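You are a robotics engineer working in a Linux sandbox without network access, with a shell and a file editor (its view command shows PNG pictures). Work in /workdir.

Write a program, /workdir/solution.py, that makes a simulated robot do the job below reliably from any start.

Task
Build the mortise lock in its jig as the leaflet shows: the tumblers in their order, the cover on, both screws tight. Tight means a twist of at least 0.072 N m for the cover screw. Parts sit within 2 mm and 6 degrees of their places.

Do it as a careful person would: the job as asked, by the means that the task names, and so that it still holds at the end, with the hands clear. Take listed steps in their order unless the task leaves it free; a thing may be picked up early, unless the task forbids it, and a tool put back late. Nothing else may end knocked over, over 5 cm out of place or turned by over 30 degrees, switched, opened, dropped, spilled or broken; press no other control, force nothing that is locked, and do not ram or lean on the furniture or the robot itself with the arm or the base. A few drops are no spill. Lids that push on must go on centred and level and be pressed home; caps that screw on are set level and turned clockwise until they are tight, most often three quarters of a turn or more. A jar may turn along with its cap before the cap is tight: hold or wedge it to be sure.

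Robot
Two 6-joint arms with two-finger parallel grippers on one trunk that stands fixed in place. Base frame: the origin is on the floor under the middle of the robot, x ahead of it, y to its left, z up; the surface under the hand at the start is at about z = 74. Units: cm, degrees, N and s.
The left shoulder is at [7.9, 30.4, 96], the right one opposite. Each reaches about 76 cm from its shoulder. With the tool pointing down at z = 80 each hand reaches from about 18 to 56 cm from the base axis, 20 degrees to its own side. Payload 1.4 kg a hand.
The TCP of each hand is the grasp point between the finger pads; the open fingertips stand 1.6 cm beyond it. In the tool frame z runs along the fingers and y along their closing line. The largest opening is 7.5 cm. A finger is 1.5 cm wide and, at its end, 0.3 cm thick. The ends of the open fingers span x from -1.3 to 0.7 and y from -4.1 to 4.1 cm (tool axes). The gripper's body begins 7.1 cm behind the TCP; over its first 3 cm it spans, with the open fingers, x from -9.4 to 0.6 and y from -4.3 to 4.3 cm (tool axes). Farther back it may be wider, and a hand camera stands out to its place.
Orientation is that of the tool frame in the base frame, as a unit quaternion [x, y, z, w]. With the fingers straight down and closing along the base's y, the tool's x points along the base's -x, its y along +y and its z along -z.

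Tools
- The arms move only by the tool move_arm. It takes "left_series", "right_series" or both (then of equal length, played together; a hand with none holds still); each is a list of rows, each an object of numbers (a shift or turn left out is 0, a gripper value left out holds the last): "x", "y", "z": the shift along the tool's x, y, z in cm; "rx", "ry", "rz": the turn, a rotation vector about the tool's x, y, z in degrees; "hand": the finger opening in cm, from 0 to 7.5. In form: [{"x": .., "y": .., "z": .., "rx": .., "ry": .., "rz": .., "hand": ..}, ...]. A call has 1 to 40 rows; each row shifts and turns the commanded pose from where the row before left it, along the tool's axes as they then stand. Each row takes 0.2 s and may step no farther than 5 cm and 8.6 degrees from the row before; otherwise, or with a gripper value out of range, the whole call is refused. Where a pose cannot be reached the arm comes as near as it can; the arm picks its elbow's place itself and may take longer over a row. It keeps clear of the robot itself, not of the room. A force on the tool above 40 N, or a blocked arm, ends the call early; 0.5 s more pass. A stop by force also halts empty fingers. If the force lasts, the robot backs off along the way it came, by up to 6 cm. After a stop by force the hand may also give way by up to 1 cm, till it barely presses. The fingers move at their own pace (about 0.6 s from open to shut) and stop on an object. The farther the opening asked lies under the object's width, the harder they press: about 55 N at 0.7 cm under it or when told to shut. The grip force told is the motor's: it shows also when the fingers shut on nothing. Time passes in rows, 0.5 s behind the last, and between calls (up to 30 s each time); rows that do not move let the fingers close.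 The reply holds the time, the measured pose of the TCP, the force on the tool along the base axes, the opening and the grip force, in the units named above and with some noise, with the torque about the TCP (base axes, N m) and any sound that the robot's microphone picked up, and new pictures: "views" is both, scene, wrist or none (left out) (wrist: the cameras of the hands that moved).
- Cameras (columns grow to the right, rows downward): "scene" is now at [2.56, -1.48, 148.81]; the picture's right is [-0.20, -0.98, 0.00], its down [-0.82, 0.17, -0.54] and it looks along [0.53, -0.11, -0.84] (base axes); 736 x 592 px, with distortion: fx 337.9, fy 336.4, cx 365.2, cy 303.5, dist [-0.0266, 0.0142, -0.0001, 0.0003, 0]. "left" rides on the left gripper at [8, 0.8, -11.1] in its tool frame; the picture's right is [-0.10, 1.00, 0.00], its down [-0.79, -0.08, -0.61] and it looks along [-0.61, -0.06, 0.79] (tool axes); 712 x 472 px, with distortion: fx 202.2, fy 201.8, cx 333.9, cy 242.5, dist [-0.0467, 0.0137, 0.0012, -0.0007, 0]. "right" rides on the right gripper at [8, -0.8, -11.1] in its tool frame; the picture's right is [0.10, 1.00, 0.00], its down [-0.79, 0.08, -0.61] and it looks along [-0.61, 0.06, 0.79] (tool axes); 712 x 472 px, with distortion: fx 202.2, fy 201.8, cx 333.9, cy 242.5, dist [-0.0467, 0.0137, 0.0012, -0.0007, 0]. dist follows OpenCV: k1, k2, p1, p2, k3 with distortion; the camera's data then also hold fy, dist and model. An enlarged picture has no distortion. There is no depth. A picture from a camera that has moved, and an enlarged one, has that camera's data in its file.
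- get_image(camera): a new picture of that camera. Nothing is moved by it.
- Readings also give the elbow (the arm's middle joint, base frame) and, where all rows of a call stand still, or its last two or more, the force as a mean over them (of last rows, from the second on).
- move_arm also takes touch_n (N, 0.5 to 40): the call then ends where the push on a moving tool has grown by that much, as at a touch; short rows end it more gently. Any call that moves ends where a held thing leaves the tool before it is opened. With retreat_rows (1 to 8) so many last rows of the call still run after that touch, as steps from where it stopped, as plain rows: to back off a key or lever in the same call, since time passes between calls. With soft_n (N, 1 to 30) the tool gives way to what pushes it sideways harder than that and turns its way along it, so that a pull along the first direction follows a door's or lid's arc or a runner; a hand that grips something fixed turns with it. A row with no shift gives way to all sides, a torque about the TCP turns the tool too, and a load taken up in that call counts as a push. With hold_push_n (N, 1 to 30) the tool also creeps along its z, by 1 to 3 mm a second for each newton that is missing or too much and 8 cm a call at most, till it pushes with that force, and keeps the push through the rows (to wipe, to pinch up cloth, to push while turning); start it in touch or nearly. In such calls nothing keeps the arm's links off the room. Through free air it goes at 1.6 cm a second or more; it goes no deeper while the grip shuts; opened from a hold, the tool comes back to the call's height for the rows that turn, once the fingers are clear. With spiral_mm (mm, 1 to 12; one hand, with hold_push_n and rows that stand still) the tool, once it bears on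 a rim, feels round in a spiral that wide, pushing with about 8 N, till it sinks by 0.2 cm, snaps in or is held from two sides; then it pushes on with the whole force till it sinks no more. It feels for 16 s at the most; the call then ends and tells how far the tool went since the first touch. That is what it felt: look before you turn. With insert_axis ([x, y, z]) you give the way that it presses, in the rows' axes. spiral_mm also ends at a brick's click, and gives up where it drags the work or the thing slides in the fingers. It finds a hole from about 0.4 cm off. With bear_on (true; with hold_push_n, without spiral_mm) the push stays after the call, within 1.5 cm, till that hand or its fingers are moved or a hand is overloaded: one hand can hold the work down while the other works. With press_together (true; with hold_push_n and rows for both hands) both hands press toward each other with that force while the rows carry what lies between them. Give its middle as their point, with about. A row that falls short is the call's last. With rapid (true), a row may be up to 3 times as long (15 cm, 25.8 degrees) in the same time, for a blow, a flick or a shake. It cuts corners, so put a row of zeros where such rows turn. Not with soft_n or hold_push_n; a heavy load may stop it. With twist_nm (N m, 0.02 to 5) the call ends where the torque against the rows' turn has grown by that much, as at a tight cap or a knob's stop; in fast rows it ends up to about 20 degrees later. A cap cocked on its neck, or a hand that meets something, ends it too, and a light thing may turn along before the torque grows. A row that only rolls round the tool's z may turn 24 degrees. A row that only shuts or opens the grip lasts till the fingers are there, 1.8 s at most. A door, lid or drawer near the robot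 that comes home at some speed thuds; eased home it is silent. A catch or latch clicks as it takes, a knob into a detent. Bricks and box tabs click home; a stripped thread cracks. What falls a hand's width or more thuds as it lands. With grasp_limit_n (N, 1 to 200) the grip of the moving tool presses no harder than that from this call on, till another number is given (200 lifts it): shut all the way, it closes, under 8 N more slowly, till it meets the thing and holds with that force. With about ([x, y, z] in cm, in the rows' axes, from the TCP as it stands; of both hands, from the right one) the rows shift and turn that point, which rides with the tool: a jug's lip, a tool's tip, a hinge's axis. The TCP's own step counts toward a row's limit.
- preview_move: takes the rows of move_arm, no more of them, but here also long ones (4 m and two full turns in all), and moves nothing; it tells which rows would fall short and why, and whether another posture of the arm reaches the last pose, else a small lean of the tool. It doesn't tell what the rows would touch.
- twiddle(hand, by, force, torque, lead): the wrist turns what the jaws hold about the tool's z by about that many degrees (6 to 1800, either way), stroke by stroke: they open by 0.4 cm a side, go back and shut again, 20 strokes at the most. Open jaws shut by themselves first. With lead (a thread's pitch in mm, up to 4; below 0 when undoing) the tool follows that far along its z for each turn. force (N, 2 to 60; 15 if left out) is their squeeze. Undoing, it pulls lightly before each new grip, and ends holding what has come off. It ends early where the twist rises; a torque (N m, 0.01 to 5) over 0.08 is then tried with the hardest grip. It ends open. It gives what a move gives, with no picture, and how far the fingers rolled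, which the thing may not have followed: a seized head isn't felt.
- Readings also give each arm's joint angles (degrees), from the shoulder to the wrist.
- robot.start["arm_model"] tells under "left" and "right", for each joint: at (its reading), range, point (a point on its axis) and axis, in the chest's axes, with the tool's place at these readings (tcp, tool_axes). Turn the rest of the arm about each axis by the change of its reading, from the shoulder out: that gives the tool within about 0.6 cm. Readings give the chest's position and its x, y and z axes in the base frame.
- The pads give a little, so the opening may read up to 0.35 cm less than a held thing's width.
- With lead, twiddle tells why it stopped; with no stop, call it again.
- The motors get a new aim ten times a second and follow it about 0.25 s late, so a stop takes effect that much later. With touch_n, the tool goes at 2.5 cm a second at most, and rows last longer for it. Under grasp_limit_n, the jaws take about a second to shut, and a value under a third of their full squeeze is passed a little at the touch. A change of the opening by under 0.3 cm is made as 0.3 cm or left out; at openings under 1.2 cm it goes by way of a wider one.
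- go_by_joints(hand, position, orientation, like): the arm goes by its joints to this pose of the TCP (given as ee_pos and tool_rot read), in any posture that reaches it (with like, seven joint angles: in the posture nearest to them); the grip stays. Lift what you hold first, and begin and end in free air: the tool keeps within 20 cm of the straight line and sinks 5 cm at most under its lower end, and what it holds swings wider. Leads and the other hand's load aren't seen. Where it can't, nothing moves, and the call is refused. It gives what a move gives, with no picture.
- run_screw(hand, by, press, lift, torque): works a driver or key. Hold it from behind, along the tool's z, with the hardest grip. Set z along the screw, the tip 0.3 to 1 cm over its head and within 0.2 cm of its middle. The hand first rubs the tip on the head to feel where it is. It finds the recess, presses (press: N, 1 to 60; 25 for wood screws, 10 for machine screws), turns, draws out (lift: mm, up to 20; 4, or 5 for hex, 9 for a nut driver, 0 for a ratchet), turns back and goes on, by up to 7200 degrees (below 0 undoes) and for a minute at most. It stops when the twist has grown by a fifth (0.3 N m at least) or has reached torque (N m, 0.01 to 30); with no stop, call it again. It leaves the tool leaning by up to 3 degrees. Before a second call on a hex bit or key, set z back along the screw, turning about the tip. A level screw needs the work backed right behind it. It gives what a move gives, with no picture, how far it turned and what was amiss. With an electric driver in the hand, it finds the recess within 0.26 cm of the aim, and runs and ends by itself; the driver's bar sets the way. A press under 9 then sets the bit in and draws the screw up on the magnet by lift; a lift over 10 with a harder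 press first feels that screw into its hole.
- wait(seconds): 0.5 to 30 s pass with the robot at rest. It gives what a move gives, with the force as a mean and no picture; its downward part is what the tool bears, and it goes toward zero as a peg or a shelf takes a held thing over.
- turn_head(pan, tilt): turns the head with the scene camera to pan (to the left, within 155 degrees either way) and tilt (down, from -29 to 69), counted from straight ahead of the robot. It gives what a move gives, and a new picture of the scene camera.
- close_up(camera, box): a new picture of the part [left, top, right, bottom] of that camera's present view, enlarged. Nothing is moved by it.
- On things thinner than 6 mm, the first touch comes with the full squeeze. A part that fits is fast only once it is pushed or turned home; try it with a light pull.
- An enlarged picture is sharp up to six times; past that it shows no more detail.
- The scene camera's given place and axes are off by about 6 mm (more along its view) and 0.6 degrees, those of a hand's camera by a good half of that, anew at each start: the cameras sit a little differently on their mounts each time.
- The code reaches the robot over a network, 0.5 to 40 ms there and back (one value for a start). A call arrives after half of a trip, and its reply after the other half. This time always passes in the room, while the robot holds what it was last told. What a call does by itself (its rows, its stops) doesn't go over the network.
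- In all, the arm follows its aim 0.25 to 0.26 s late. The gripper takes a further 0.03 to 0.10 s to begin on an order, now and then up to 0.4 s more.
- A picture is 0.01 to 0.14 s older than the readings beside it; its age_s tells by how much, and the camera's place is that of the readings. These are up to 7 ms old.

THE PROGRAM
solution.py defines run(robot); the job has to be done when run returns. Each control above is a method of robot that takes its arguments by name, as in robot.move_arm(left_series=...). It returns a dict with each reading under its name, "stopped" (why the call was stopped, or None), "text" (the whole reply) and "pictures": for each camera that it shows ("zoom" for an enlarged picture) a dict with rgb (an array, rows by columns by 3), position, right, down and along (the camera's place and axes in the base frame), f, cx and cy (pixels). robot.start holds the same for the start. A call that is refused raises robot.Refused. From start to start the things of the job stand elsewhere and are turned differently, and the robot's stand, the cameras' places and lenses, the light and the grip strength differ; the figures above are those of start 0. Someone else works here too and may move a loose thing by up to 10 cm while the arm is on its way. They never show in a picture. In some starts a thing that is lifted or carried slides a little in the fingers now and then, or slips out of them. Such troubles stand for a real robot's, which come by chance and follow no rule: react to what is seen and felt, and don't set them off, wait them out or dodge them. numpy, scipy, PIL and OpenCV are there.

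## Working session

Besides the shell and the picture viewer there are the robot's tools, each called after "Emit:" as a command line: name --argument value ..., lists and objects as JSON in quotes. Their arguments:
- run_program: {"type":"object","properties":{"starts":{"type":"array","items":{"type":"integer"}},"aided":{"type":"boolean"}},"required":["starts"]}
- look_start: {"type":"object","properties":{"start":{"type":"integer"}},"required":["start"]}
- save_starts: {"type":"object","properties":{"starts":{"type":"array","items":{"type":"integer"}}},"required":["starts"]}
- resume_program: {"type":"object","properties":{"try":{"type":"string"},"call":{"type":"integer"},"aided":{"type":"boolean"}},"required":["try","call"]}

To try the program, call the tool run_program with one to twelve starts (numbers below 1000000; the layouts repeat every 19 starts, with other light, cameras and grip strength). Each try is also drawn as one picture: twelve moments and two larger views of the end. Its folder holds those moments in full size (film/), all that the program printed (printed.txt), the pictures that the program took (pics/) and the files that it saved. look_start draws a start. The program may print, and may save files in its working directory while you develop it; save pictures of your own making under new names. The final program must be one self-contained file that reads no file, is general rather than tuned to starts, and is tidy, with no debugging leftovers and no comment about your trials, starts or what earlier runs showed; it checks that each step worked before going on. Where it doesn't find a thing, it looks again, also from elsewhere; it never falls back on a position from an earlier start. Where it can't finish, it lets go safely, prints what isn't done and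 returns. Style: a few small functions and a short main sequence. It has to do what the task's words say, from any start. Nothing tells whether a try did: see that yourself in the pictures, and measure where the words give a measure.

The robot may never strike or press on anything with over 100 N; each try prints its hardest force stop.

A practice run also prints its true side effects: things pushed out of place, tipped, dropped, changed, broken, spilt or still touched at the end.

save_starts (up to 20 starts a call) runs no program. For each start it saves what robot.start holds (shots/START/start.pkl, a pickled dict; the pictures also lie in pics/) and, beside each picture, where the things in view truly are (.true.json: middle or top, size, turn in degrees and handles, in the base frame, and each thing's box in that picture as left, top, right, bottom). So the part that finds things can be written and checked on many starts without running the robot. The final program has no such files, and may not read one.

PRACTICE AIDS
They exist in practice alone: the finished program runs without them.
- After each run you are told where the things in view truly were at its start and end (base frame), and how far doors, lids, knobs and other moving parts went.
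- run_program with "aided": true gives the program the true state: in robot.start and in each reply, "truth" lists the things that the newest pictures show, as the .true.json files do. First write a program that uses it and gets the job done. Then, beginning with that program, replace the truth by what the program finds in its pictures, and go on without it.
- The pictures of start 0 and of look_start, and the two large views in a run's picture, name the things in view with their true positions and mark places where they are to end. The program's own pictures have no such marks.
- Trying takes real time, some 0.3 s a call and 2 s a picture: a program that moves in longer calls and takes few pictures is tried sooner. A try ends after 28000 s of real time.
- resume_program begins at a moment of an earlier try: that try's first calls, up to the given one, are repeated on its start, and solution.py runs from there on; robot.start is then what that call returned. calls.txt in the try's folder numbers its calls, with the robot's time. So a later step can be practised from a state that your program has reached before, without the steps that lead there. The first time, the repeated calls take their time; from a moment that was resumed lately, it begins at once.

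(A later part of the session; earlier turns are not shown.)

```bash
cd /workdir/dev; cat v_scene.py v_kit.py v_cell.py
```

```text
# ---------------------------------------------------------------- finding things

BENCH = 14, 92, -80, 66  # the stretch of x and y that the head searches


def overhead(views, x0, x1, y0, y1, scale=14):
    """Views from one spot, redrawn as one picture that looks straight down on a stretch of the table."""
    eye = views[0].pose[:3, 3]
    size = int((y1 - y0) * scale), int((x1 - x0) * scale)
    rgb, f, centre = np.zeros((*size[::-1], 3), np.uint8), scale * (eye[2] - TABLE), scale * np.array([y1 - eye[1], x1 - eye[0]])
    pose = shift(*eye) @ turn(z=90) @ DOWN
    for view in views:
        H = lens_matrix(view.f, view.centre) @ (inv(view.pose) @ pose)[:3, :3] @ inv(lens_matrix(f, centre))
        layer = cv2.warpPerspective(cv2.cvtColor(view.rgb, cv2.COLOR_RGB2RGBA), H, size, flags=cv2.INTER_LINEAR | cv2.WARP_INVERSE_MAP)
        inside, layer = layer[..., 3] == 255, layer[..., :3]
        shared = inside & rgb.any(2)
        rgb[inside] = (layer[inside] * (rgb[shared].sum() + 1.0) / (layer[shared].sum() + 1.0)).clip(0, 255)
    return View(dict(rgb=rgb, f=f, cx=centre[0], cy=centre[1]), pose)


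def lens_matrix(f, centre):
    return np.array([[f, 0, centre[0]], [0, f, centre[1]], [0, 0, 1]])


def survey(robot):
    """The whole bench as the head sees it, put together from eight enlarged pictures."""
    lens = robot.turn_head(pan=-7, tilt=60)['pictures']['scene']
    size = np.array(lens['rgb'].shape[1::-1])
    tile = (size / 3.85).astype(int)
    top = int(lens['cy'] - 0.38 * lens['f'])
    pictures = [robot.close_up(camera='scene', box=[x, y, x + int(tile[0]), y + int(tile[1])])['pictures']['zoom']
                for y in (top, top + int(tile[1]) - 8) for x in map(int, np.linspace(0, size[0] - tile[0], 4)[[1, 2, 0, 3]])]
    return overhead([View(p) for p in pictures], *BENCH)


def paint(view, shape, T, origin=(0, 0), size=None):
    """A patch of the view in which each piece of a placed shape bears its number from 1, its holes 255."""
    labels = np.zeros(tuple(view.size if size is None else size)[::-1], np.uint8)
    for k, clouds in enumerate(shape.clouds):
        for hole, cloud in enumerate(clouds):
            outline = cv2.convexHull(np.round((view.pixels(apply(T, cloud)) - origin) * 8).clip(-1e6, 1e6).astype(np.int32))
            cv2.fillConvexPoly(labels, outline, 255 if hole else k + 1, shift=3)
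    return labels


def stencil(view, shape, T, shrink):
    """Where each of a placed shape's colours should show, and the ground around it, as weights over a patch."""
    pixels, rim = view.pixels(apply(T, shape.corners)), int(0.3 * view.scale(T[:3, 3])) + 1
    origin = (pixels.min(0).clip(-view.size) - rim) // shrink * shrink
    size = ((pixels.max(0).clip(0, 2 * view.size) + rim - origin) // shrink + 1).clip(1).astype(int)
    labels = paint(view, shape, T, origin, size * shrink)
    areas = {name: np.isin(labels, [k + 1 for k, c in enumerate(shape.colours) if c == name]) for name in set(shape.colours)}
    total = sum(np.sqrt(area.sum()) for area in areas.values())
    weights = {name: area / (np.sqrt(area.sum()) * total + 1e-6) for name, area in areas.items()}
    ring = (cv2.dilate(labels, np.ones((2 * rim + 1,) * 2)) > 0) & (labels == 0)
    weights['ground'] = 0.7 * ring / (ring.sum() + 1)
    return origin // shrink, {name: shrunk(w, shrink) * shrink ** 2 for name, w in weights.items()}


def shrunk(image, shrink):
    return cv2.resize(image.astype(np.float32), None, fx=1 / shrink, fy=1 / shrink, interpolation=cv2.INTER_AREA)


def colour_match(view, masks, shape, T, reach=0.0, shrink=1):
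    """The best level shift, within reach cm, of a placed shape over the (shrunk) masks of a view, and its score."""
    origin, weights = stencil(view, shape, T, shrink)
    r, total = int(reach * view.scale(T[:3, 3]) / shrink), -0.7
    for name, w in weights.items():
        patch = cv2.warpAffine(masks[name], np.c_[np.eye(2), r - origin], np.add(w.shape[::-1], 2 * r), flags=cv2.INTER_NEAREST)
        total = total + cv2.matchTemplate(patch, w, cv2.TM_CCORR)
    _, score, _, at = cv2.minMaxLoc(total)
    middle = apply(T, shape.middle)
    return score, shift(*view.on_level(view.pixels(middle) + (np.array(at) - r) * shrink, middle[2]) - middle) @ T


def turned(attitude=np.eye(4), most=180):
    return [turn(z=yaw) @ attitude for yaw in range(-most, most, 12)]


def lying(shape, attitude, x, y, level):
    """The pose of a shape that rests on a level in that attitude, with its middle at x, y."""
    points = apply(attitude, np.vstack([shape.corners, shape.middle]))
    return shift(x - points[-1, 0], y - points[-1, 1], level - points[:-1, 2].min()) @ attitude


def scan(top, masks, shape, attitudes, level, count=6):
    """The likeliest poses of a shape in an overhead view, by its colours alone."""
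    shrink = int(np.clip(shape.radius / 1.2, 2, 7))
    masks = {name: shrunk(masks[name], shrink) for name in {*shape.colours, 'ground'}}
    clues = cv2.blur(masks[shape.colours[0]], (4, 4)) > 0.6
    spots = top.on_level(np.argwhere(clues)[:, ::-1] * shrink, level + shape.middle[2])[:, :2]
    cell = (top.pose[2, 3] - TABLE) / 3
    cells, found = np.round(spots / cell), []
    for key in np.unique(cells, axis=0):
        low, high = (f(spots[(cells == key).all(1)], 0) for f in (np.min, np.max))
        reach = (high - low).max() / 2 + shape.radius * 0.7
        found += [colour_match(top, masks, shape, lying(shape, attitude, *(low + high) / 2, level), reach, shrink)
                  for attitude in attitudes]
    best = []
    for _, T in sorted(found, key=lambda f: -f[0]):
        if len(best) < count and not any(alike(shape, T, U, 1.5, 30) for U in best):
            best.append(T)
    return [max((colour_match(top, masks, shape, around(shape, T, turn(z=a)), 0.2 + shape.radius / 5, shrink) for a in range(-6, 7, 3)),
                key=lambda f: f[0]) for T in best]


def around(shape, T, rotation):
    """A placed shape's pose after a turn about its middle."""
    middle = apply(T, shape.middle)
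    return shift(*middle) @ rotation @ shift(*-middle) @ T


def alike(shape, T, U, distance, angle):
    return norm(apply(T, shape.middle) - apply(U, shape.middle)) < distance and norm(rotvec(inv(T) @ U)) < angle


def on_table(top):
    """The colour masks of an overhead view, without what lies beyond the mat."""
    mat = cv2.morphologyEx(top.colours['mat'].astype(np.uint8), cv2.MORPH_OPEN, np.ones((9, 9)))
    outline = cv2.convexHull(max(cv2.findContours(mat, cv2.RETR_EXTERNAL, cv2.CHAIN_APPROX_SIMPLE)[0], key=cv2.contourArea))
    inside = cv2.erode(cv2.fillConvexPoly(np.zeros_like(mat), outline, 1), np.ones((9, 9))) > 0
    return {name: mask & inside for name, mask in top.colours.items()}


def without(top, masks, shape, T, rim=2):
    """The masks less what a placed shape accounts for."""
    covered = cv2.dilate(paint(top, shape, T), np.ones((2 * rim + 1,) * 2)) > 0
    return {name: mask | covered if name == 'ground' else mask & ~covered for name, mask in masks.items()}


def detect(top, masks, shape, attitudes, level, slack):
    """Poses of a shape in an overhead view, best first, each with a score up to 2 from its colours and edges."""
    found = []
    for score, T in scan(top, masks, shape, attitudes, level):
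        if score > 0.1:
            M, quality = fit([top], [(shape, T)], shift(*apply(T, shape.middle)), slack, 2 + shape.radius / 2)
            found.append((score + quality, M @ T, score, quality))
    return sorted(found, key=lambda f: -f[0])


def white_rests(top, masks):
    """The white rails, rings and blocks that parts are stored on, as placed shapes."""
    white = cv2.morphologyEx(masks['white'].astype(np.uint8), cv2.MORPH_OPEN, np.ones((3, 3)))
    outlines = [cv2.boxPoints(cv2.minAreaRect(c)) for c in cv2.findContours(white, cv2.RETR_EXTERNAL, cv2.CHAIN_APPROX_SIMPLE)[0]
                if cv2.contourArea(c) > 150]
    return [(Shape(plate(top.on_level(o, BOARD + 0.7)[:, :2], BOARD, BOARD + 1.1)), np.eye(4)) for o in outlines]


# ---------------------------------------------------------------- the parts

ALONG, ACROSS, ANY = (0, 180), (90, 270), range(0, 360, 15)  # headings of the hand on a part
SPARE = 3  # grasps of this rank only serve to move a part about on the bench


class Part:
    """A part of the lock.

    seat is its pose in the lock, and entry how far above that it first meets what guides it in.
    """

    def __init__(self, name, shape, seat, entry, grips, attitude=np.eye(4), raised=0.0, same=(np.eye(4),), opening=1.0, drop=0.22):
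        self.name, self.shape, self.seat, self.entry, self.grips = name, shape, seat, entry, grips
        self.attitude, self.raised, self.same, self.opening, self.drop = attitude, raised, same, opening, drop
        self.level, self.squeeze = TABLE + 0.25 + 1.3 * (raised > 0), 200 if shape.radius > 8 else 30
        self.looks, self.pose, self.done, self.tight = SCREW_GLINT if shape is SCREW else shape, None, False, False

    @cached_property
    def grasps(self):
        """Tool poses on the part at which the fingers keep clear of the rest of it, their widths, and their ranks."""
        G, widths, ranks = map(np.array, zip(*self.grips))
        free = clearance([(self.shape, np.eye(4))], carry(G, gripper_balls(widths + 0.4)), 0.3) > 0.1
        return G[free], widths[free], ranks[free]

    @property
    def middle(self):
        return apply(self.pose, self.shape.middle)


def grips(*places, first=0):
    """Grasps at places (x, y, height of the fingertips, headings of the hand, width) on a part, ranked in this order."""
    return [(tool_pose((x, y, tip + 0.3 * np.cos(tilt) + 0.56 * abs(np.sin(tilt))), heading, np.degrees(tilt)) @ inv(PINCH), width, rank)
            for rank, (x, y, tip, headings, width) in enumerate(places, first)
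            for heading, tilt in product(headings, np.radians(range(-60, 61, 6)))]


def hub_grips(width, *tips):
    return grips(*[(0, 0, tip, ANY, width) for tip in tips])


def screw_grips():
    """Grasps on a screw's head with its tip towards the hand's camera, and spare ones for a screw that lies."""
    return [(tool_pose((0, 0, 1.56), 0, tilt) @ shift(0.25, 0, -0.03) @ inv(PINCH), 0.92, 0) for tilt in range(42, 63, 2)] + [
        (turn(y=-80) @ shift(z=-0.03) @ G, width, rank)
        for G, width, rank in grips((1.3, 0, 0, ALONG, 0.92), (0.9, 0, 0, ACROSS, 1.8), first=SPARE)]


def driver_grips():
    return [(tool_pose((0, 0, -depth), 0, tilt), 4.2, 0) for depth, tilt in product((3.5, 5), range(0, 73, 3))]


def kit():
    """The parts in the leaflet's order."""
    return [
        Part('switch', SWITCH, shift(-1.2, -7.4), 0.4, grips((0, 0, 0.6, ALONG, 1.0), (0, 0, 0.6, ACROSS, 2.0))),
        Part('motor', MOTOR, shift(-2.7, 2.2), 0.4, grips((0.1, 0, 0.55, ALONG, 1.8), (0, 0, 0.55, ACROSS, 2.8))),
        Part('latch', LATCH, shift(-3.1, 5.8), 1.83, grips(*[(x, 0, 0.12, ALONG, 0.69) for x in (1.1, 1.6, 2.1)],
                                                           (-1.2, 0, 0.3, ALONG, 2.4), (4.6, 0, 0.75, ACROSS, 0.39))),
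        Part('spring', SPRING, shift(3.17, 5.8), 1.5, grips((0, 0, 0.42, ALONG, 1.2)) + grips((0, 0, 0.42, ACROSS, 2.8), first=SPARE),
             same=(np.eye(4), turn(z=180)), opening=0.4),
        Part('follower', FOLLOWER, shift(1, 1.6, -0.35) @ turn(z=2), 0.6, hub_grips(2.27, 1.0, 1.2)),
        Part('cam', CAM, shift(-2.4, -1), 1.6, hub_grips(1.6, 0.7, 0.85)),
        Part('rocker', ROCKER, shift(3.4, -1.2), 1.6, hub_grips(1.49, 0.7, 0.85)),
        Part('deadbolt', DEADBOLT, shift(-3.04, -4.6), 2.25,
             grips((-0.6, 0, 0.8, ALONG, 3.4), (-0.35, 0, 0.8, ALONG, 3.4), (-1.7, 0, 0.55, ACROSS, 3.4))),
        *[Part(name + ' tumbler', tumbler(neck, colour), shift(2.2, -4.6, z), 2.25 - z, grips((-3, 0, -0.12, ALONG, 2.2)),
               raised=0.8, drop=min(0.65, 1.38 - z))
          for name, colour, neck, z in (('brass', 'gold', 0.35, 0.3), ('black', 'black', 0, 0.6), ('steel', 'steel', -0.35, 0.9))],
        Part('cover', COVER, shift(z=1.6), 0.65, grips((1, 1.6, 0.4, ANY, 2.68)), raised=0.8),
        *[Part(name + ' screw', SCREW, shift(x, y, 1.05), 0.75, screw_grips(), attitude=turn(y=80), same=turned(), drop=0.45)
          for name, (x, y) in zip(('left', 'right'), SCREW_HOLES)]]


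# ---------------------------------------------------------------- the bench and getting about on it

FLAT = 1, 1, 0.3, 3, 3, 10  # how loosely a thing that lies on the bench is fitted


class Cell:
    """The two arms and what is known of the bench. Places count from where the head saw the lock."""

    def __init__(self, robot):
        self.robot, self.arms, self.parts = robot, (Arm(robot, 'left'), Arm(robot, 'right')), kit()
        self.lock = self.leaflet = self.rack = self.top = None
        self.driver = Part('driver', DRIVER, shift(z=15.6), 6.65, driver_grips(), opening=3.3)
        self.rests = []

    def other(self, arm):
        return self.arms[arm is self.arms[0]]

    def things(self, but=None):
        """The placed shapes of all that stands on the bench."""
        placed = [(LOCK, self.lock), (LEAFLET, self.leaflet), (RACK, self.rack),
                  *[(p.shape, p.pose) for p in [*self.parts, self.driver] if p is not but]]
        return [(shape, T) for shape, T in placed if T is not None]

    def obstacles(self, but=None, ground=TABLE):
        return [(STAND, np.eye(4)), (TABLETOP, shift(z=min(ground, BOARD + 0.3))), *self.rests, *self.things(but)]

    def blockers(self, but=None):
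        """All that may hide a part from a camera."""
        return [(shape, T) for shape, T in self.things(but) + self.arms[0].body() + self.arms[1].body()
                if but is None or T is not but.pose]


def room(cell, arm, q, others):
    """How clear of the bench's things, and with a wider berth of the other arm's shapes, the arm is at each q."""
    balls = arm.balls(q)
    return np.minimum(clearance(cell.obstacles(), balls, 4.0), clearance(others, balls, 8.0) - 4.0)


def route(cell, arm, goal, others):
    """Stops that lead the arm to the goal, drawn in no more than the things in the way call for; or None."""
    inward = np.array([0, 1, 1, 1, 1, 0])
    for a, b in sorted(product((0, 0.2, 0.5, 1), repeat=2), key=sum):
        stops = np.array([arm.q, arm.q + a * inward * (TUCKED - arm.q), goal + b * inward * (TUCKED - goal), goal])
        path = np.vstack([np.linspace(p, q, int(np.abs(q - p).max() / 3) + 2) for p, q in zip(stops, stops[1:])])
        gaps, tips = room(cell, arm, path, others), arm.tool(path)[:, :3, 3]
        needed = np.min([gaps[k] - 0.3 + 0.1 * np.linalg.norm(tips - tips[k], axis=1) for k in (0, -1)], 0)
        if (gaps >= np.minimum(needed, 2.5)).all():
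            return stops[1:]


def travel(cell, arm, goal, hand=None):
    """Take the arm to these joint angles; the other arm makes way if it has to."""
    other = cell.other(arm)
    stops = route(cell, arm, goal, other.body()) if room(cell, arm, goal, other.body()) > 0 else None
    if stops is None:
        away = route(cell, other, other.parked, arm.body())
        if away is not None:
            other.glide(*away)
        stops = route(cell, arm, goal, other.body())
    if stops is None:
        raise Setback('the %s arm finds no free way' % arm.side)
    arm.glide(*stops, hand=hand)
    if np.abs(arm.q - goal).max() > 3:
        arm.glide(goal)


def park(cell):
    for arm in cell.arms:
        if np.abs(arm.q - arm.parked).max() > 5:
            travel(cell, arm, arm.parked)


def viewpoints(cell, arm, point, distances, margin, others):
    """Joint angles at which the arm is clear of everything and its camera has the point in view beyond the fingers."""
    spots = np.array([apply(arm.eye, d * np.array([u, v, 1]) / norm([u, v, 1]))
                      for u, v, d in product((-0.6, 0, 0.6), (-0.7, -0.35), distances)])
    T = np.array([tool_pose(point, yaw, tilt) for yaw, tilt in product(range(-150, 151, 20), range(-15, 61, 15))])
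    q = arm.joints_for((T[:, None] @ np.array([shift(*-spot) for spot in spots])).reshape(-1, 4, 4))
    q = np.vstack([arm.q, q[np.isfinite(q).all(1)]])
    seen = apply(inv(arm.tool() @ arm.eye), point)
    good = np.r_[abs(seen[0]) < 0.8 * seen[2] and -0.85 < seen[1] / seen[2] < -0.25, np.ones(len(q) - 1, bool)]
    return q[good & (room(cell, arm, q, others) > margin)]


def take_stock(cell):
    """Survey the bench with the head, and note where the fixtures and the loose parts are."""
    park(cell)
    top = cell.top = survey(cell.robot)
    masks = on_table(top)

    def best(shape, attitudes, level, least, slack=FLAT):
        found = detect(top, masks, shape, attitudes, level, slack)
        return found[0][1] if found and found[0][0] > least else None
    for name, shape in ('lock', LOCK), ('leaflet', LEAFLET_FOOT), ('rack', RACK_BLOCK):
        if getattr(cell, name) is None:
            setattr(cell, name, best(shape, turned(most=60), TABLE, 0.8, (1, 1, 0.01, 0.05, 0.05, 10)))
        if getattr(cell, name) is None:
            raise Setback('the %s is not to be seen' % name)
    if cell.driver.pose is None:
        cell.driver.pose = cell.rack @ cell.driver.seat
    loose = [p for p in cell.parts if not p.done]
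    for part in loose:
        part.pose = None
    for shape, T in cell.things():
        masks = without(top, masks, shape, T, 8)
    masks = without(top, masks, OUT_OF_REACH, shift(z=TABLE))
    for part in sorted(loose, key=lambda p: -p.shape.radius):
        if part.shape is SCREW and not cell.rests:
            cell.rests = white_rests(top, masks)
        for shape, T in cell.rests * (part.shape is SCREW):
            masks = without(top, masks, shape, T, 4)
        part.pose = best(part.looks, turned(part.attitude), part.level, 1.05)
        if part.pose is not None:
            masks = without(top, masks, part.shape, part.pose)


def view_of_lock(cell, arm, point, radius, reach=0.0):
    """A picture near the lock whose camera pose is set right by the lock in it, and how well the lock was found."""
    view, lock = arm.look(point, radius), [(LOCK, cell.lock), *[(COVER, p.pose) for p in cell.parts if p.shape is COVER and p.done]]
    blockers = [(shape, T) for shape, T in cell.blockers() if shape not in dict(lock)]
    scope = dict(rolls=range(-6, 7, 2), zooms=np.arange(0.88, 1.13, 0.04)) if reach else {}
    M, quality = locate([view], lock, shift(*point), np.repeat([0.2 + reach / 2, 0.3 + reach], 3), blockers, reach + 0.6,
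                        spread=4 + 2 * reach, **scope)
    view.pose = inv(M) @ view.pose
    return view, quality


def find_fingers(arm):
    """Correct the camera's place on the hand by how it sees the open fingers."""
    T = arm.tool()
    view = arm.look(T[:3, 3], 4.5)
    fits = [locate([view], arm.hand()[:2], T, np.full(6, 0.5), (), 1.0, spread=6, zooms=(zoom,)) for zoom in np.arange(0.91, 1.1, 0.03)]
    M, quality = max(fits, key=lambda f: f[1])
    if quality < 0.35:
        raise Setback('the %s camera does not see its fingers' % arm.side)
    arm.eye = inv(M @ T) @ view.pose


def calibrate(cell, arm):
    """Learn the arm's errors from looks at the lock in postures as unlike as can be."""
    middle, other = cell.lock[:3, 3], cell.other(arm)
    q = viewpoints(cell, arm, middle, (23, 28), 3.9, other.body(other.parked))
    q = q[(arm.tool(q) @ arm.eye)[:, 2, 3] > middle[2] + 17]
    apart = -np.abs(q - np.median(q, 0)).sum(1)
    for k in range(9):
        goal = q[np.argmax(apart)]
        apart = np.minimum(apart if k else np.inf, np.linalg.norm((q - goal) * [3, 2, 2, 2, 1.5, 0.7], axis=1))
        travel(cell, arm, goal, hand=6)
        if k == 0:
            find_fingers(arm)
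        view, quality = view_of_lock(cell, arm, middle, 12, 2 if arm.fixes else 6)
        if quality > 0.6:
            arm.learn(view.pose @ inv(arm.eye))
        if len(arm.fixes) == 7:
            return
    if len(arm.fixes) < 4:
        raise Setback('the %s camera does not find the lock' % arm.side)
```

```bash
cd /workdir/dev; cat v_hand.py
```

```text
# ---------------------------------------------------------------- picking up

HOVER = 3.5  # how high above a grasp the hand arrives and leaves
LEANS = [np.eye(4)] + [turn(z=a) @ turn(x=lean) @ turn(z=-a) for lean in (10, 20) for a in range(0, 360, 45)]


def ease(cell, arm, part, poses, G, widths):
    """How roomy and easy grasps on a part at these poses are for the arm; -inf where they won't do."""
    ground = carry(poses, part.shape.points)[..., 2].min() - part.raised
    layout = (poses @ G).shape[:-2]
    tools, widths = (poses @ G).reshape(-1, 4, 4), np.broadcast_to(widths, layout).ravel()
    q, merit = arm.joints_for(tools), np.full(len(tools), -np.inf)
    i = np.flatnonzero(np.isfinite(q).all(1))
    if len(i):
        high = arm.joints_for(shift(z=max(HOVER, part.entry + 1.2)) @ tools[i], q[i])
        balls, obstacles = arm.balls(q[i], widths[i], False), cell.obstacles(part, ground)
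        thin = balls[0, :, 3] == 0
        fingers, rest = clearance(obstacles, balls[:, thin], 0.35), clearance(obstacles, balls[:, ~thin], 2.5)
        strain = sum((1 - np.minimum(p - arm.chain.low, arm.chain.high - p) / 12).clip(0).sum(1) for p in (q[i], high))
        merit[i] = np.where((fingers > -0.06) & (rest > 0) & np.isfinite(strain), 5 * fingers + 0.8 * rest - strain - 2 * tools[i, 2, 2], -np.inf)
    return merit.reshape(layout)


def ease_of_taking(cell, arm, part):
    """ease for each grasp of a part where it lies; the grasp that the hand already hovers over gets a bonus."""
    G, widths, ranks = part.grasps
    away = as_six(inv(shift(z=-HOVER) @ arm.tool()) @ part.pose @ G) / np.repeat([4, 14], 3)
    return ease(cell, arm, part, part.pose, G, widths + part.opening) - 0.5 * ranks + 0.6 * (np.abs(away).max(1) < 1)


def choose_grasp(cell, part, goals, spare=False):
    """The best arm, grasp, width and goal for taking a part from where it lies to one of the goals; or None."""
    G, widths, ranks = part.grasps
    best, plan = -np.inf, None
    for arm in cell.arms:
        here = np.where(spare | (ranks < SPARE), ease_of_taking(cell, arm, part), -np.inf)
        i = np.argsort(-here)[:min(np.isfinite(here).sum(), 4000 // len(goals))]
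        merit = here[i] + ease(cell, arm, part, goals[:, None], G[i], widths[i] + 0.4) if len(i) else here[:1]
        if merit.max() > best:
            goal, k = np.unravel_index(merit.argmax(), merit.shape)
            best, plan = merit.max(), (arm, G[i[k]], widths[i[k]], goals[goal])
    return plan


def free_places(cell, part):
    """Poses in which a part would lie on the bare mat."""
    low, high = part.shape.corners.min(0), part.shape.corners.max(0)
    footprint = np.array([(*p, 0) for p in product(*np.linspace(low, high, 7).T[:2], (low[2], high[2]))])
    bare = cv2.distanceTransform(cv2.medianBlur(cell.top.colours['mat'].astype(np.uint8), 3), cv2.DIST_L2, 3)
    poses = np.array([shift(x, y) @ T for T in [lying(part.shape, turn(z=yaw) @ part.attitude, 0, 0, TABLE) for yaw in range(0, 360, 20)]
                      for x, y in product(range(24, 60, 3), range(-66, 56, 3))])
    spots = carry(poses, footprint)
    pixels = cell.top.pixels(spots[..., :3]).clip(0, cell.top.size - 1).astype(int)
    even = bare[pixels[..., 1], pixels[..., 0]].min(1) > 2.2 * cell.top.scale(cell.lock[:3, 3])
    return poses[even][clearance(cell.things(but=part), spots[even], 4.0) > 3]


def choose_relay(cell, part, seats):
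    """Like choose_grasp, with a goal on the bench from which the part can be taken to a seat."""
    G, widths, ranks = part.grasps
    chance = np.random.default_rng(0)
    places = chance.permutation(free_places(cell, part))[:400]
    onward = np.full(len(places), -np.inf)
    for arm in cell.arms:
        there = ease(cell, arm, part, seats[:, None], G, widths + 0.4).max(0) - 0.5 * ranks
        usable = np.flatnonzero(np.isfinite(there) & (ranks < SPARE))
        if len(usable) and len(places):
            i = chance.choice(usable, (len(places), 10))
            onward = np.maximum(onward, (there[i] + ease(cell, arm, part, places[:, None], G[i], widths[i] + part.opening)).max(1))
    order = np.argsort(-onward)[:np.isfinite(onward).sum()]
    return next(filter(None, (choose_grasp(cell, part, places[order[k:k + 15]], True) for k in range(0, len(order), 15))), None)


def refine(views, shape, T, frame, slack, blockers, reach=0.3, turns=(np.eye(4),)):
    """A shape's pose near T, or near a turn of it, that fits the views best; and how well it does."""
    M, quality = locate(views, [(shape, T)], frame, slack, blockers, reach, turns, 6)
    return M @ T, quality


def spot(cell, arm, part, reach):
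    """Look for a loose part within reach of where it was last seen. Notes its pose, and tells whether it is there."""
    (x, y, _), radius = part.middle, part.shape.radius + reach
    view = arm.look(part.middle, radius)
    top = overhead([view], x - radius - 2, x + radius + 2, y - radius - 2, y + radius + 2, np.clip(150 / radius, 14, 35))
    masks = {name: mask & top.rgb.any(2) for name, mask in top.colours.items()}
    for shape, T in arm.hand()[:2] + cell.things(but=part):
        masks = without(top, masks, shape, T)
    found = detect(top, masks, part.looks, turned(part.attitude), part.level, FLAT)
    if not found or found[0][0] < 0.95:
        return False
    T = found[0][1]
    slack, turns = ((1, 1, 0.02, 1, 1, 10), LEANS[:1]) if part.shape is SCREW else ((1, 1, 0.3, 6, 6, 10), LEANS)
    T, quality = refine([view], part.looks, T, shift(*apply(T, part.shape.middle)), slack, arm.hand(), turns=turns)
    if quality > 0.5:
        part.pose = T
    return quality > 0.5


def approach(cell, part, planner):
    """Bring a hand over a loose part, looking until the planner's grasp on it is settled. Returns the plan."""
    seen = False
    for _ in range(5):
        plan = planner()
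        if plan is None:
            raise Setback('the %s cannot be reached' % part.name)
        arm, G, width, _ = plan
        hover = shift(z=HOVER) @ part.pose @ G
        if seen and alike(PALM, hover, arm.tool(), 4, 20):
            return plan
        travel(cell, arm, arm.joints_for(hover), hand=min(width + 4, 7.5))
        seen = spot(cell, arm, part, 2.5)
        if not seen and not spot(cell, arm, part, 11):
            part.pose = None
            break
    raise Setback('the %s is not where it was' % part.name)


def feel_for_screw(arm, part, G):
    """Touch the ground beside a screw, and put the screw on that level along the line on which it was seen."""
    head = apply(part.pose, [0, 0, 1.56])
    sight = head - (arm.tool() @ arm.eye)[:3, 3]
    arm.move(shift(z=1.0) @ part.pose @ G)
    arm.press(sink=1.9)
    ground = min(apply(T, shape.corners)[:, 2].min() for shape, T in arm.hand()[:2]) - 0.05
    say('  ground',ground,head[2]) # DEBUG
    part.pose = shift(*sight * (ground + 0.42 - head[2]) / sight[2]) @ part.pose
    arm.move(shift(z=1.6) @ part.pose @ G)


def grasp(cell, arm, part, G, width):
    """Close on a part from above and lift it."""
    depth = 0.05
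    if part.shape is SCREW:
        feel_for_screw(arm, part, G)
        depth = -0.25
    arm.move(shift(z=1.6) @ part.pose @ G, hand=width + part.opening)
    arm.settle(shift(z=1.4) @ part.pose @ G, 0.1, 0.3)
    for _ in range(3):
        arm.move(shift(z=depth) @ part.pose @ G)
        if depth - 0.14 < (arm.tool() - part.pose @ G)[2, 3] < 0.19:
            break
    say('  at grasp',((arm.tool()-part.pose@G)@PINCH)[:3,3]) # DEBUG
    arm.grip(0, part.squeeze)
    if not max(width - 0.4, 0.15) < arm.width < width + 0.2:
        arm.grip(width + part.opening)
        arm.move(shift(z=HOVER) @ arm.tool())
        raise Setback('the fingers did not close on the %s' % part.name)
    arm.load, part.pose = [(part.shape, inv(G))], None
    arm.move(shift(z=HOVER) @ arm.tool())
    check_load(cell, arm, part, [arm.look(*load_view(arm))], turns=(0, -10, 10))


def load_view(arm):
    """The middle of what an arm holds, and the radius that takes it in."""
    (shape, held), = arm.load
    return apply(arm.tool() @ held, shape.middle), shape.radius + 0.6


def check_load(cell, arm, part, views, turns=(0,)):
    """Note how the part now sits in the fingers, and return its pose."""
    tool = arm.tool()
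    leans = [turn(*tool[:3, 1] * angle) for angle in turns]
    blockers = [(shape, T) for shape, T in cell.blockers() if shape is not part.shape or T is part.pose]
    T, quality = refine(views, part.shape, tool @ arm.load[0][1], tool @ PINCH, (0.15, 0.05, 0.15, 2, 5, 3), blockers, 0.4, leans)
    if quality < 0.4 or arm.width < 0.2:
        raise Setback('the %s is not in the fingers' % part.name)
    arm.load = [(part.shape, inv(tool) @ T)]
    return T


# ---------------------------------------------------------------- putting in

def tool_for(arm, pose, height=0.0):
    """The tool pose that has the arm's load this high over a pose."""
    return shift(z=height) @ pose @ inv(arm.load[0][1])


def post_observer(cell, arm, q, marks, eye=None):
    """Bring the other camera to where it sees these points past the arm at q, from another side than eye or the arm's own."""
    other, point, body = cell.other(arm), marks.mean(0), arm.body(q)
    options = viewpoints(cell, other, point, (17, 21, 26, 32), 1.0, body + arm.body())
    eyes = (other.tool(options) @ other.eye)[:, :3, 3]
    sights, own = eyes - point, ((arm.tool(q) @ arm.eye)[:3, 3] if eye is None else eye) - point
    seen = np.mean([~np.any([shape.hides(apply(inv(T), eyes), apply(inv(T), mark)) for shape, T in body[:6] + cell.things()], 0)
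                    for mark in marks], 0)
    distance = np.linalg.norm(sights, axis=1)
    worth = seen * np.linalg.norm(np.cross(sights, own), axis=1) * (0.3 + (sights[:, 2] / distance).clip(0, 0.65)) / distance ** 1.7
    for goal in options[np.argsort(-worth * np.where((options == other.q).all(1), 1.25, 1))]:
        if (goal == other.q).all():
            return
        stops = route(cell, other, goal, arm.body())
        if stops is not None:
            return other.glide(*stops, hand=7.5)
    raise Setback('the %s camera finds no place to watch from' % other.side)


def watch(cell, arms, point, radius):
    """What these arms' cameras see of a place in the lock."""
    views = []
    for arm in arms:
        view, quality = view_of_lock(cell, arm, point, max(radius, 3.8))
        if quality < 0.45:
            raise Setback('the %s camera has lost the lock' % arm.side)
        arm.nudge(view.pose @ inv(arm.eye))
        views.append(view)
    return views


def watchers(cell, arm, shape):
    """The arms whose cameras see both the lock and a thing at this arm's hand; the cover hides the lock from its own."""
    return [cell.other(arm)] if shape is COVER else [arm, cell.other(arm)]


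def sight_load(cell, arm, part):
    return check_load(cell, arm, part, watch(cell, watchers(cell, arm, part.shape), *load_view(arm)))


def seated(part, T, seat, height, angle):
    """Whether a part at T is over its seat, within this height of it and this angle."""
    miss = apply(T, part.shape.middle) - apply(seat, part.shape.middle)
    return norm(miss[:2]) < 0.17 + 0.012 * part.shape.radius and abs(miss[2]) < height and norm(rotvec(T @ inv(seat))) < angle


def try_entry(cell, arm, part, seat, wiggle):
    """One go at lining the held part up and pressing it in, feeling about on the rim with wiggle N. Tells if it is down."""
    arm.settle(tool_for(arm, seat, part.entry), 0.15, 0.2, above=0.35)
    sight_load(cell, arm, part)
    arm.settle(tool_for(arm, seat, part.entry), 0.07, 0.17, above=0.35, tries=8)
    rim = tool_for(arm, seat, max(part.entry - 0.6, 0))
    pushes = [(0, 0), *wiggle * np.array([(1, 1), (-1, -1), (1, -1), (-1, 1), (0, 0)])][:6 if wiggle else 1]
    arm.press(*[(rim, (x, y, -1)) for x, y in pushes], (tool_for(arm, seat), (0, 0, -3.5)),
              sink=(arm.tool() - tool_for(arm, seat, part.entry - 0.05))[2, 3])
    if seated(part, sight_load(cell, arm, part), seat, part.drop, 10):
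        return True
    arm.move(tool_for(arm, seat, part.entry + 1.0))


def let_go(arm, part, opening):
    arm.follow([arm.q])
    arm.grip(arm.width + opening)
    part.pose, arm.load = arm.tool() @ arm.load[0][1], []
    arm.move(shift(z=HOVER) @ arm.tool())


def put_down(cell, arm, part, place):
    travel(cell, arm, arm.joints_for(tool_for(arm, place, HOVER)))
    arm.move(tool_for(arm, place, 0.5))
    arm.press((tool_for(arm, place), (0, 0, -1)), sink=0.7)
    let_go(arm, part, 1.5)


def set_aside(cell, arm, part):
    """Lay the held part on the nearest free place that suits the hand."""
    places = free_places(cell, part)
    places = places[np.argsort(np.linalg.norm((places - arm.tool())[:, :3, 3], axis=1))[:1500]]
    merit = ease(cell, arm, part, places[:, None], inv(arm.load[0][1])[None], np.array([arm.width + 1.5]))[:, 0]
    if not np.isfinite(merit).any():
        raise Setback('there is no place for the %s' % part.name)
    put_down(cell, arm, part, places[np.argmax(merit - np.arange(len(merit)) / 1000)])


def put_in(cell, arm, part, seat):
    """Line the held part up over its seat under both cameras, lower it in, let go and check that it sits."""
    high, low = (arm.joints_for(tool_for(arm, seat, part.entry + h)) for h in (2.5, 0.3))
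    travel(cell, arm, high)
    marks = part.shape.corners[np.linspace(0, len(part.shape.corners) - 1, 12).astype(int)]
    post_observer(cell, arm, low, np.vstack([apply(shift(z=h) @ seat, marks) for h in (0.1, part.entry + 0.3)]))
    sight_load(cell, arm, part)
    if not any(try_entry(cell, arm, part, seat, wiggle) for wiggle in (0, 1, 1, 0, 1.5, 1.5)):
        raise Setback('the %s does not go in' % part.name)
    let_go(arm, part, 0.6)
    check_seated(cell, arm, part, seat)


def check_seated(cell, arm, part, seat):
    views = watch(cell, watchers(cell, arm, part.shape), part.middle, part.shape.radius + 0.6)
    part.pose, quality = refine(views, part.shape, seat, shift(*part.middle), (0.2, 0.2, 0.2, 3, 3, 5), cell.blockers(but=part))
    part.done = quality > 0.4 and seated(part, part.pose, seat, *((0.45, 12) if part.shape is SCREW else (0.2, 5.5)))
    if not part.done:
        raise Setback('the %s does not sit right' % part.name)
    part.pose = seat
```

```bash
cd /workdir/dev; cat v_drive.py v_job.py x_log.py x_log2.py; cat m lg; ls
```

```text
# ---------------------------------------------------------------- driving the screws

RECESS = 0, 0, 1.76  # the mouth of a screw's recess
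DRIVEN = 0.4  # how high a screw's tip is in the lock once its head bears on the cover
PULL_OUT = 1, 2.5, 4, 5.5, 7, 8.2  # heights by which the driver leaves its rack


def plan_driver(cell):
    """The best arm and grasp for the driver, and how to turn it over each screw."""
    driver, turns, plans = cell.driver, np.array(turned()), []
    G, widths, _ = driver.grasps
    for arm in cell.arms:
        there = [ease(cell, arm, driver, (cell.lock @ shift(*hole, -1) @ inv(TIP) @ turns)[:, None], G, widths) for hole in SCREW_HOLES]
        merit = ease(cell, arm, driver, driver.pose, G, widths + driver.opening) + sum(m.max(0) for m in there)
        k = merit.argmax()
        plans.append((merit[k], arm, G[k], [turn(z=yaw_of(cell.lock)) @ turns[m[:, k].argmax()] for m in there]))
    merit, *plan = max(plans, key=lambda p: p[0])
    if not np.isfinite(merit):
        raise Setback('the driver cannot be reached')
    return plan


def take_driver(cell):
    """Close in on the driver, looking twice, and draw it straight up out of its rack. Returns the arm and the turns."""
    driver = cell.driver
    arm, G, turns = plan_driver(cell)
    travel(cell, arm, arm.joints_for(driver.pose @ G @ shift(z=-10)), hand=7.5)
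    for reach, back in (3, 4), (1, 0):
        T, quality = refine([arm.look(driver.middle, 11)], DRIVER, driver.pose, shift(*driver.middle), (1, 1, 0.5, 1.5, 1.5, 5),
                            cell.blockers(but=driver), reach)
        if quality < 0.55:
            driver.pose = cell.rack = None
            raise Setback('the driver is not where it was')
        driver.pose = T
        arm.move(T @ G @ shift(z=-back), pace=2)
    arm.move(T @ G)
    arm.grip(0)
    if abs(arm.width - 4.2) > 0.3:
        arm.grip(7.5)
        arm.move(T @ G @ shift(z=-10), pace=2)
        raise Setback('the fingers did not close on the driver')
    arm.load, driver.pose = [(DRIVER, inv(arm.tool()) @ T)], None
    for height in PULL_OUT:
        arm.move(tool_for(arm, T, height))
    for _ in range(3):
        if (check_load(cell, arm, driver, [arm.look(*load_view(arm))]) - T)[2, 3] > driver.entry + 0.8:
            return arm, turns
        arm.move(tool_for(arm, T, PULL_OUT[-1] + 0.3))
    raise Setback('the driver does not come out of its rack')


def sight_bit(cell, arm, screw):
    """Let the other camera look at the bit and the screw from two sides, and note where both are."""
    other, head, driver = cell.other(arm), apply(screw.pose, RECESS), arm.tool() @ arm.load[0][1]
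    views = watch(cell, [other], head + [0, 0, 1.5], 4.5)
    post_observer(cell, arm, arm.q, np.linspace(head - [0, 0, 0.3], head + [0, 0, 4], 5), views[0].pose[:3, 3])
    views += watch(cell, [other], head + [0, 0, 1.5], 4.5)
    driver, quality = refine(views, DRIVER, driver, driver @ TIP, (0.4, 0.4, 0.4, 0.5, 0.5, 0.5), cell.things(), 0.8)
    if quality < 0.5:
        raise Setback('the bit is not to be seen')
    arm.load = [(DRIVER, inv(arm.tool()) @ driver)]
    fits = [refine(views, SCREW, T, T, (0.05, 0.05, 0.2, 3, 3, 1), cell.blockers(but=screw), 0.1)
            for T in (cell.lock @ screw.seat @ shift(z=z - screw.seat[2, 3]) for z in (DRIVEN, DRIVEN + 0.45))]
    screw.pose = max(fits, key=lambda f: f[1])[0]


def tighten(cell, arm, screw, rotation):
    """Press the driver onto a screw till its clutch clicks and the head is seen to bear on the cover."""
    def bit_at(height):
        return tool_for(arm, shift(*apply(screw.pose, RECESS)) @ inv(TIP) @ rotation, height)
    travel(cell, arm, arm.joints_for(bit_at(3.5)))
    post_observer(cell, arm, arm.reach(bit_at(1.3)), apply(screw.pose, np.linspace((0, 0, 1.5), (0, 0, 6), 5)))
    clicked = False
    for _ in range(7):
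        arm.settle(bit_at(0), 0.25, 0.3, above=1.3)
        sight_bit(cell, arm, screw)
        say('  screw',as_six(inv(cell.lock)@screw.pose)) # DEBUG
        if clicked and (inv(cell.lock) @ screw.pose)[2, 3] < DRIVEN + 0.15:
            screw.tight = True
            return arm.move(bit_at(3.5))
        arm.settle(bit_at(0), 0.08, 0.17, above=0.35, tries=10)
        arm.press((bit_at(-0.3), (0, 0, -2)), (bit_at(-0.6), (0, 0, -13)), sink=(arm.tool() - bit_at(-0.1))[2, 3], hold=24)
        clicked = 'click' in arm.reply['text']
        say('  drive',clicked,((arm.tool()-bit_at(0))@arm.tip)[:3,3],rotvec(arm.tool()@inv(bit_at(0))),arm.reply[arm.side+'_ft_force']) # DEBUG
        arm.follow(np.linspace(arm.command, arm.q, 4))
        arm.move(shift(z=1.5) @ arm.tool())
    raise Setback('the %s does not get tight' % screw.name)


def put_driver_back(cell, arm):
    """Look at the rack from a step back, feel for its hole, lower the driver into it and let go."""
    driver = cell.driver
    travel(cell, arm, arm.joints_for(tool_for(arm, cell.rack @ shift(x=-10) @ driver.seat, PULL_OUT[-1] + 0.5)))
    view = arm.look(apply(cell.rack, (0, -3, 3)), 12)
    check_load(cell, arm, driver, [view])
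    rack, quality = refine([view], RACK, cell.rack, cell.rack, (1, 1, 0.3, 0.7, 0.7, 5), arm.body(), 3)
    if quality < 0.45:
        raise Setback('the rack is not to be seen')
    cell.rack = rack
    for angle, distance in [(0, 0), *product(range(0, 360, 60), [0.55]), *product(range(0, 360, 30), [1.1])]:
        home = shift(*apply(turn(z=angle), (distance, 0, 0)) + rack[:3, 3]) @ turn(z=yaw_of(rack)) @ driver.seat
        arm.move(tool_for(arm, home, PULL_OUT[-1]), pace=2)
        arm.settle(tool_for(arm, home, driver.entry), 0.15, 0.3, above=0.6)
        arm.press((tool_for(arm, home, driver.entry - 2), (0, 0, -0.5)), sink=1.0)
        say('  rack',((arm.tool()-tool_for(arm,home))@arm.tip)[:3,3]) # DEBUG
        if ((arm.tool() - tool_for(arm, home)) @ arm.tip)[2, 3] < driver.entry - 1:
            break
        arm.follow([arm.q])
    else:
        raise Setback('the driver does not go into its rack')
    for height in 3, 1.5, 0, -0.2:
        arm.move(tool_for(arm, home, height))
    arm.grip(7.5)
    arm.load, driver.pose = [], home
    arm.move(arm.tool() @ shift(z=-10), pace=2)


# ---------------------------------------------------------------- the job

def fetch_and_fit(cell, part):
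    """Take a part to its seat, by way of a better place on the bench where no one grasp serves."""
    seats = cell.lock @ part.seat @ np.array(part.same)
    for _ in range(4):
        if part.pose is None:
            take_stock(cell)
        if part.pose is None:
            raise Setback('the %s is not to be seen' % part.name)
        arm, G, width, goal = approach(cell, part, lambda: choose_grasp(cell, part, seats) or choose_relay(cell, part, seats))
        grasp(cell, arm, part, G, width)
        if (goal == seats).all((1, 2)).any():
            return put_in(cell, arm, part, goal)
        put_down(cell, arm, part, goal)
    raise Setback('the %s cannot be taken in a way that suits its seat' % part.name)


def drive_screws(cell):
    if cell.rack is None:
        take_stock(cell)
    arm, turns = take_driver(cell)
    for screw, rotation in zip(cell.parts[-2:], turns):
        if not screw.tight:
            tighten(cell, arm, screw, rotation)
    put_driver_back(cell, arm)


def free_hands(cell, part):
    """After a setback, put down what a hand still holds."""
    for arm in cell.arms:
        if arm.load and arm.width < 0.2:
            arm.load = []
        if arm.load and part is cell.driver:
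            put_driver_back(cell, arm)
        elif arm.load:
            set_aside(cell, arm, part)


def persist(cell, step, part=None, tries=5):
    """Go through a step, and again after each setback."""
    for _ in range(tries):
        try:
            free_hands(cell, part)
            return step()
        except Setback as setback:
            say(trace()) # DEBUG
            print('setback:', setback)
            reason = setback
    raise reason


def run(robot):
    cell = Cell(robot)
    try:
        persist(cell, lambda: take_stock(cell))
        for arm in cell.arms:
            persist(cell, lambda: calibrate(cell, arm))
        for part in cell.parts:
            mark(part.name) # DEBUG
            persist(cell, lambda: fetch_and_fit(cell, part), part)
        mark('driver') # DEBUG
        persist(cell, lambda: drive_screws(cell), cell.driver)
        park(cell)
        print('The lock is built.')
    except Setback as setback:
        print('Giving up:', setback)
    except Exception: say(trace()) # DEBUG
    mark('end') # DEBUG


import sys,pickle,time,builtins,traceback
np.set_printoptions(suppress=True,linewidth=200,precision=2)
LOG=[]; CELL=[None]; T0=time.time()
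def keep(v,tag,**k):
    LOG.append(dict(tag=tag,f=v.f,centre=v.centre,pose=v.pose,**k)); v.tag=tag
    cv2.imwrite('p_%s.jpg'%tag,v.rgb[...,::-1],[cv2.IMWRITE_JPEG_QUALITY,97])
    return v
def snap():
    c=CELL[0]
    return dict(lock=c.lock,leaflet=c.leaflet,rack=c.rack,rests=[s.corners for s,_ in c.rests],parts=[(p.pose,p.done) for p in c.parts+[c.driver]],
        arms=[dict(q=a.q,command=a.command,width=a.width,errors=a.errors,eye=a.eye,fixes=list(a.fixes),load=[([p.shape for p in c.parts+[c.driver]].index(s),h) for s,h in a.load]) for a in c.arms],calls=NCALL[0])
def restore(c,s,move=True):
    c.lock,c.leaflet,c.rack=s['lock'],s['leaflet'],s['rack']; c.rests=[(Shape(x),np.eye(4)) for x in s['rests']]
    if c.rack is not None: c.driver.pose=c.rack@c.driver.seat
    for p,(T,d) in zip(c.parts+[c.driver],s['parts']): p.pose,p.done=T,d
    for a,d in zip(c.arms,s['arms']):
        a.q,a.command,a.width,a.errors,a.eye,a.fixes=d['q'],d['command'],d['width'],d['errors'],d['eye'],d['fixes']; a.load=[((c.parts+[c.driver])[i].shape,h) for i,h in d['load']]
NCALL=[0]
class Counting:
    def __init__(s,r): s.r=r; s.start=r.start; s.Refused=r.Refused
    def __getattr__(s,n):
        f=getattr(s.r,n)
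        def g(*a,**k):
            NCALL[0]+=1; out=f(*a,**k)
            if out.get('stopped'): say('  STOPPED',n,out['stopped'])
            return out
        return g
def trace(): return ' < '.join('%s:%d'%(f.name,f.lineno) for f in traceback.extract_tb(sys.exc_info()[2])[::-1] if f.name!='g')+' '+repr(sys.exc_info()[1])
def save():
    pickle.dump(LOG,open('log.pkl','wb'))
OUT=open('log.txt','w')
def say(*a): builtins.print('[%d %.0fs]'%(NCALL[0],time.time()-T0),*a,file=OUT,flush=True)
_look=Arm.look
def look(self,point,radius):
    return keep(_look(self,point,radius),'%04d%s'%(NCALL[0],self.side[0]),state=snap(),point=point,radius=radius)
Arm.look=look
_survey=survey
def survey(robot): return keep(_survey(robot),'%04dtop'%NCALL[0],state=snap())
_init=Cell.__init__
def init(self,robot):
    _init(self,Counting(robot)); CELL[0]=self
    pickle.dump(dict(robot.start,pictures={k:dict(p,rgb=np.zeros(p['rgb'].shape[:2]+(0,))) for k,p in robot.start['pictures'].items()}),open('start.pkl','wb'))
Cell.__init__=init
_vol=view_of_lock
def view_of_lock(cell,arm,point,radius,*a,**k):
    before=arm.tool()@arm.eye; v,q=_vol(cell,arm,point,radius,*a,**k)
    say('lock',v.tag,'q %.2f'%q,as_six(shift(*-np.array(point))@v.pose@inv(before)@shift(*point))); LOG[-1]['anchored']=v.pose
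    return v,q
_ff=find_fingers
def find_fingers(arm):
    e=arm.eye; _ff(arm); say('eye',as_six(arm.eye@inv(e)))


def traced(name,show):
    f=globals()[name]
    def g(*a,**k):
        t=time.time(); out=f(*a,**k)
        try: say(name,*show(out,*a,**k))
        except Exception as e: say(name,'??',repr(e))
        return out
    globals()[name]=g
def tilt_of(T): return np.degrees(np.arccos(np.clip(abs(T[2,2]),0,1)))
def gdesc(T):
    h=np.degrees(np.arctan2(-T[0,1],T[1,1])); return 'h%.0f t%.0f'%(h,np.degrees(np.arcsin(T[0,2]*np.cos(np.radians(h))+T[1,2]*np.sin(np.radians(h)))))
traced('choose_grasp',lambda o,c,p,g,*a:[p.name,None] if o is None else [p.name,o[0].side,'w',o[2],'pick',gdesc(p.pose@o[1]),'place',gdesc(o[3]@o[1])])
def fitted(v,s,T):
    if s is RACK: return 'rack'
    for e in LOG[-4:]:
        if e['tag'] in [x.tag for x in v]: e['fitted']=[([p.shape for p in CELL[0].parts+[CELL[0].driver]].index(SCREW if s is SCREW_GLINT else s),T)]
    return ','.join(x.tag for x in v)
traced('refine',lambda o,v,s,T,*a,**k:[fitted(v,s,o[0]),'q %.2f'%o[1],as_six(shift(*-apply(T,s.middle))@o[0]@inv(T)@shift(*apply(T,s.middle)))])
traced('spot',lambda o,c,a,p,r:[p.name,o,p.middle,'yaw %.0f tilt %.0f'%(yaw_of(p.pose),tilt_of(p.pose))])
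traced('seated',lambda o,p,T,s,*a:[o,as_six(shift(*-apply(s,p.shape.middle))@T@inv(s)@shift(*apply(s,p.shape.middle)))])
traced('post_observer',lambda o,c,a,q,m,*e:[gdesc(c.other(a).tool()),((c.other(a).tool()@c.other(a).eye)[:3,3]-m.mean(0)).round(),'own',((a.tool(q)@a.eye)[:3,3]-m.mean(0)).round()])
_settle=Arm.settle
def settle(self,T,*a,**k):
    seq=[]; f=self.follow
    def g(path,*b,**kk):
        r=f(path,*b,**kk); seq.append(','.join('%.0f'%x for x in ((self.tool()-T)@self.tip)[:3,3]*100)); return r
    self.follow=g
    try: _settle(self,T,*a,**k)
    finally: del self.follow
    say('  settle',' '.join(seq))
Arm.settle=settle
_grip=Arm.grip
def grip(self,w,*a,**k):
    _grip(self,w,*a,**k); say('  grip',round(w,2),self.width,self.reply[self.side+'_gripper_force'])
Arm.grip=grip
def mark(tag): LOG.append(dict(tag=tag,state=snap())); say('=====',tag); save()
def resumed(robot,n,tag):
    import glob
    cell=Cell.__new__(Cell); d=glob.glob('/workdir/runs/%03d_*'%n)[0]
    class R: start=pickle.load(open(d+'/start.pkl','rb'))
    _init(cell,R); CELL[0]=cell; cell.robot=Counting(robot); pickle.dump(R.start,open('start.pkl','wb'))
    L={e['tag']:e for e in pickle.load(open(d+'/log.pkl','rb'))}; restore(cell,L[tag]['state']); NCALL[0]=L[tag]['state']['calls']
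    for a in cell.arms: a.robot=cell.robot
    e=[e for t,e in L.items() if t.endswith('top')][-1]
    cell.top=keep(View(dict(rgb=cv2.imread(d+'/p_%s.jpg'%e['tag'])[...,::-1],f=e['f'],cx=e['centre'][0],cy=e['centre'][1]),e['pose']),e['tag'],state=snap())
    return cell
#!/bin/bash
cd /workdir/dev; python3 mk.py v_geom v_case v_parts v_chain v_arm v_scene v_kit v_cell v_hand v_drive v_job "$@"
#!/bin/bash
# lg run[_startN] [grep -v pattern]
cat /workdir/runs/$1*/log.txt | grep -v "${2:- lock 0\|refine}" | sed 's/^\[\([0-9]*\) [0-9]*s\]/\1/; s/\[ /[/g; s/ 0\./ ./g; s/-0\./-./g; s/\[0\./[./g' | tr -s ' ' | cut -c1-220
alld.py
an1.py
ba0.pkl
ba0.py
base0.py
cal.py
cal7.pkl
case.pkl
case2.pkl
case2.py
case_fit.py
driver.pkl
driver.py
ed.py
finger.pkl
finger.py
k10.pkl
kin0.py
lg
m
mk.py
parts.pkl
parts.py
rect.py
refine.py
sheet.py
show.py
t1.py
t2.py
t3.py
t4.py
t5.py
t6.py
t7.py
t8.py
t9.py
t_a.py
t_arm.py
t_col.py
t_det.py
tools.py
v_arm.py
v_case.py
v_cell.py
v_chain.py
v_drive.py
v_geom.py
v_hand.py
v_job.py
v_kit.py
v_parts.py
v_scene.py
x11.py
x13.py
x14.py
x16.py
x17.py
x18.py
x22.py
x23.py
x25.py
x26.py
x27.py
x28.py
x29.py
x30.py
x31.py
x32.py
x33.py
x34.py
x_log.py
x_log2.py
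```

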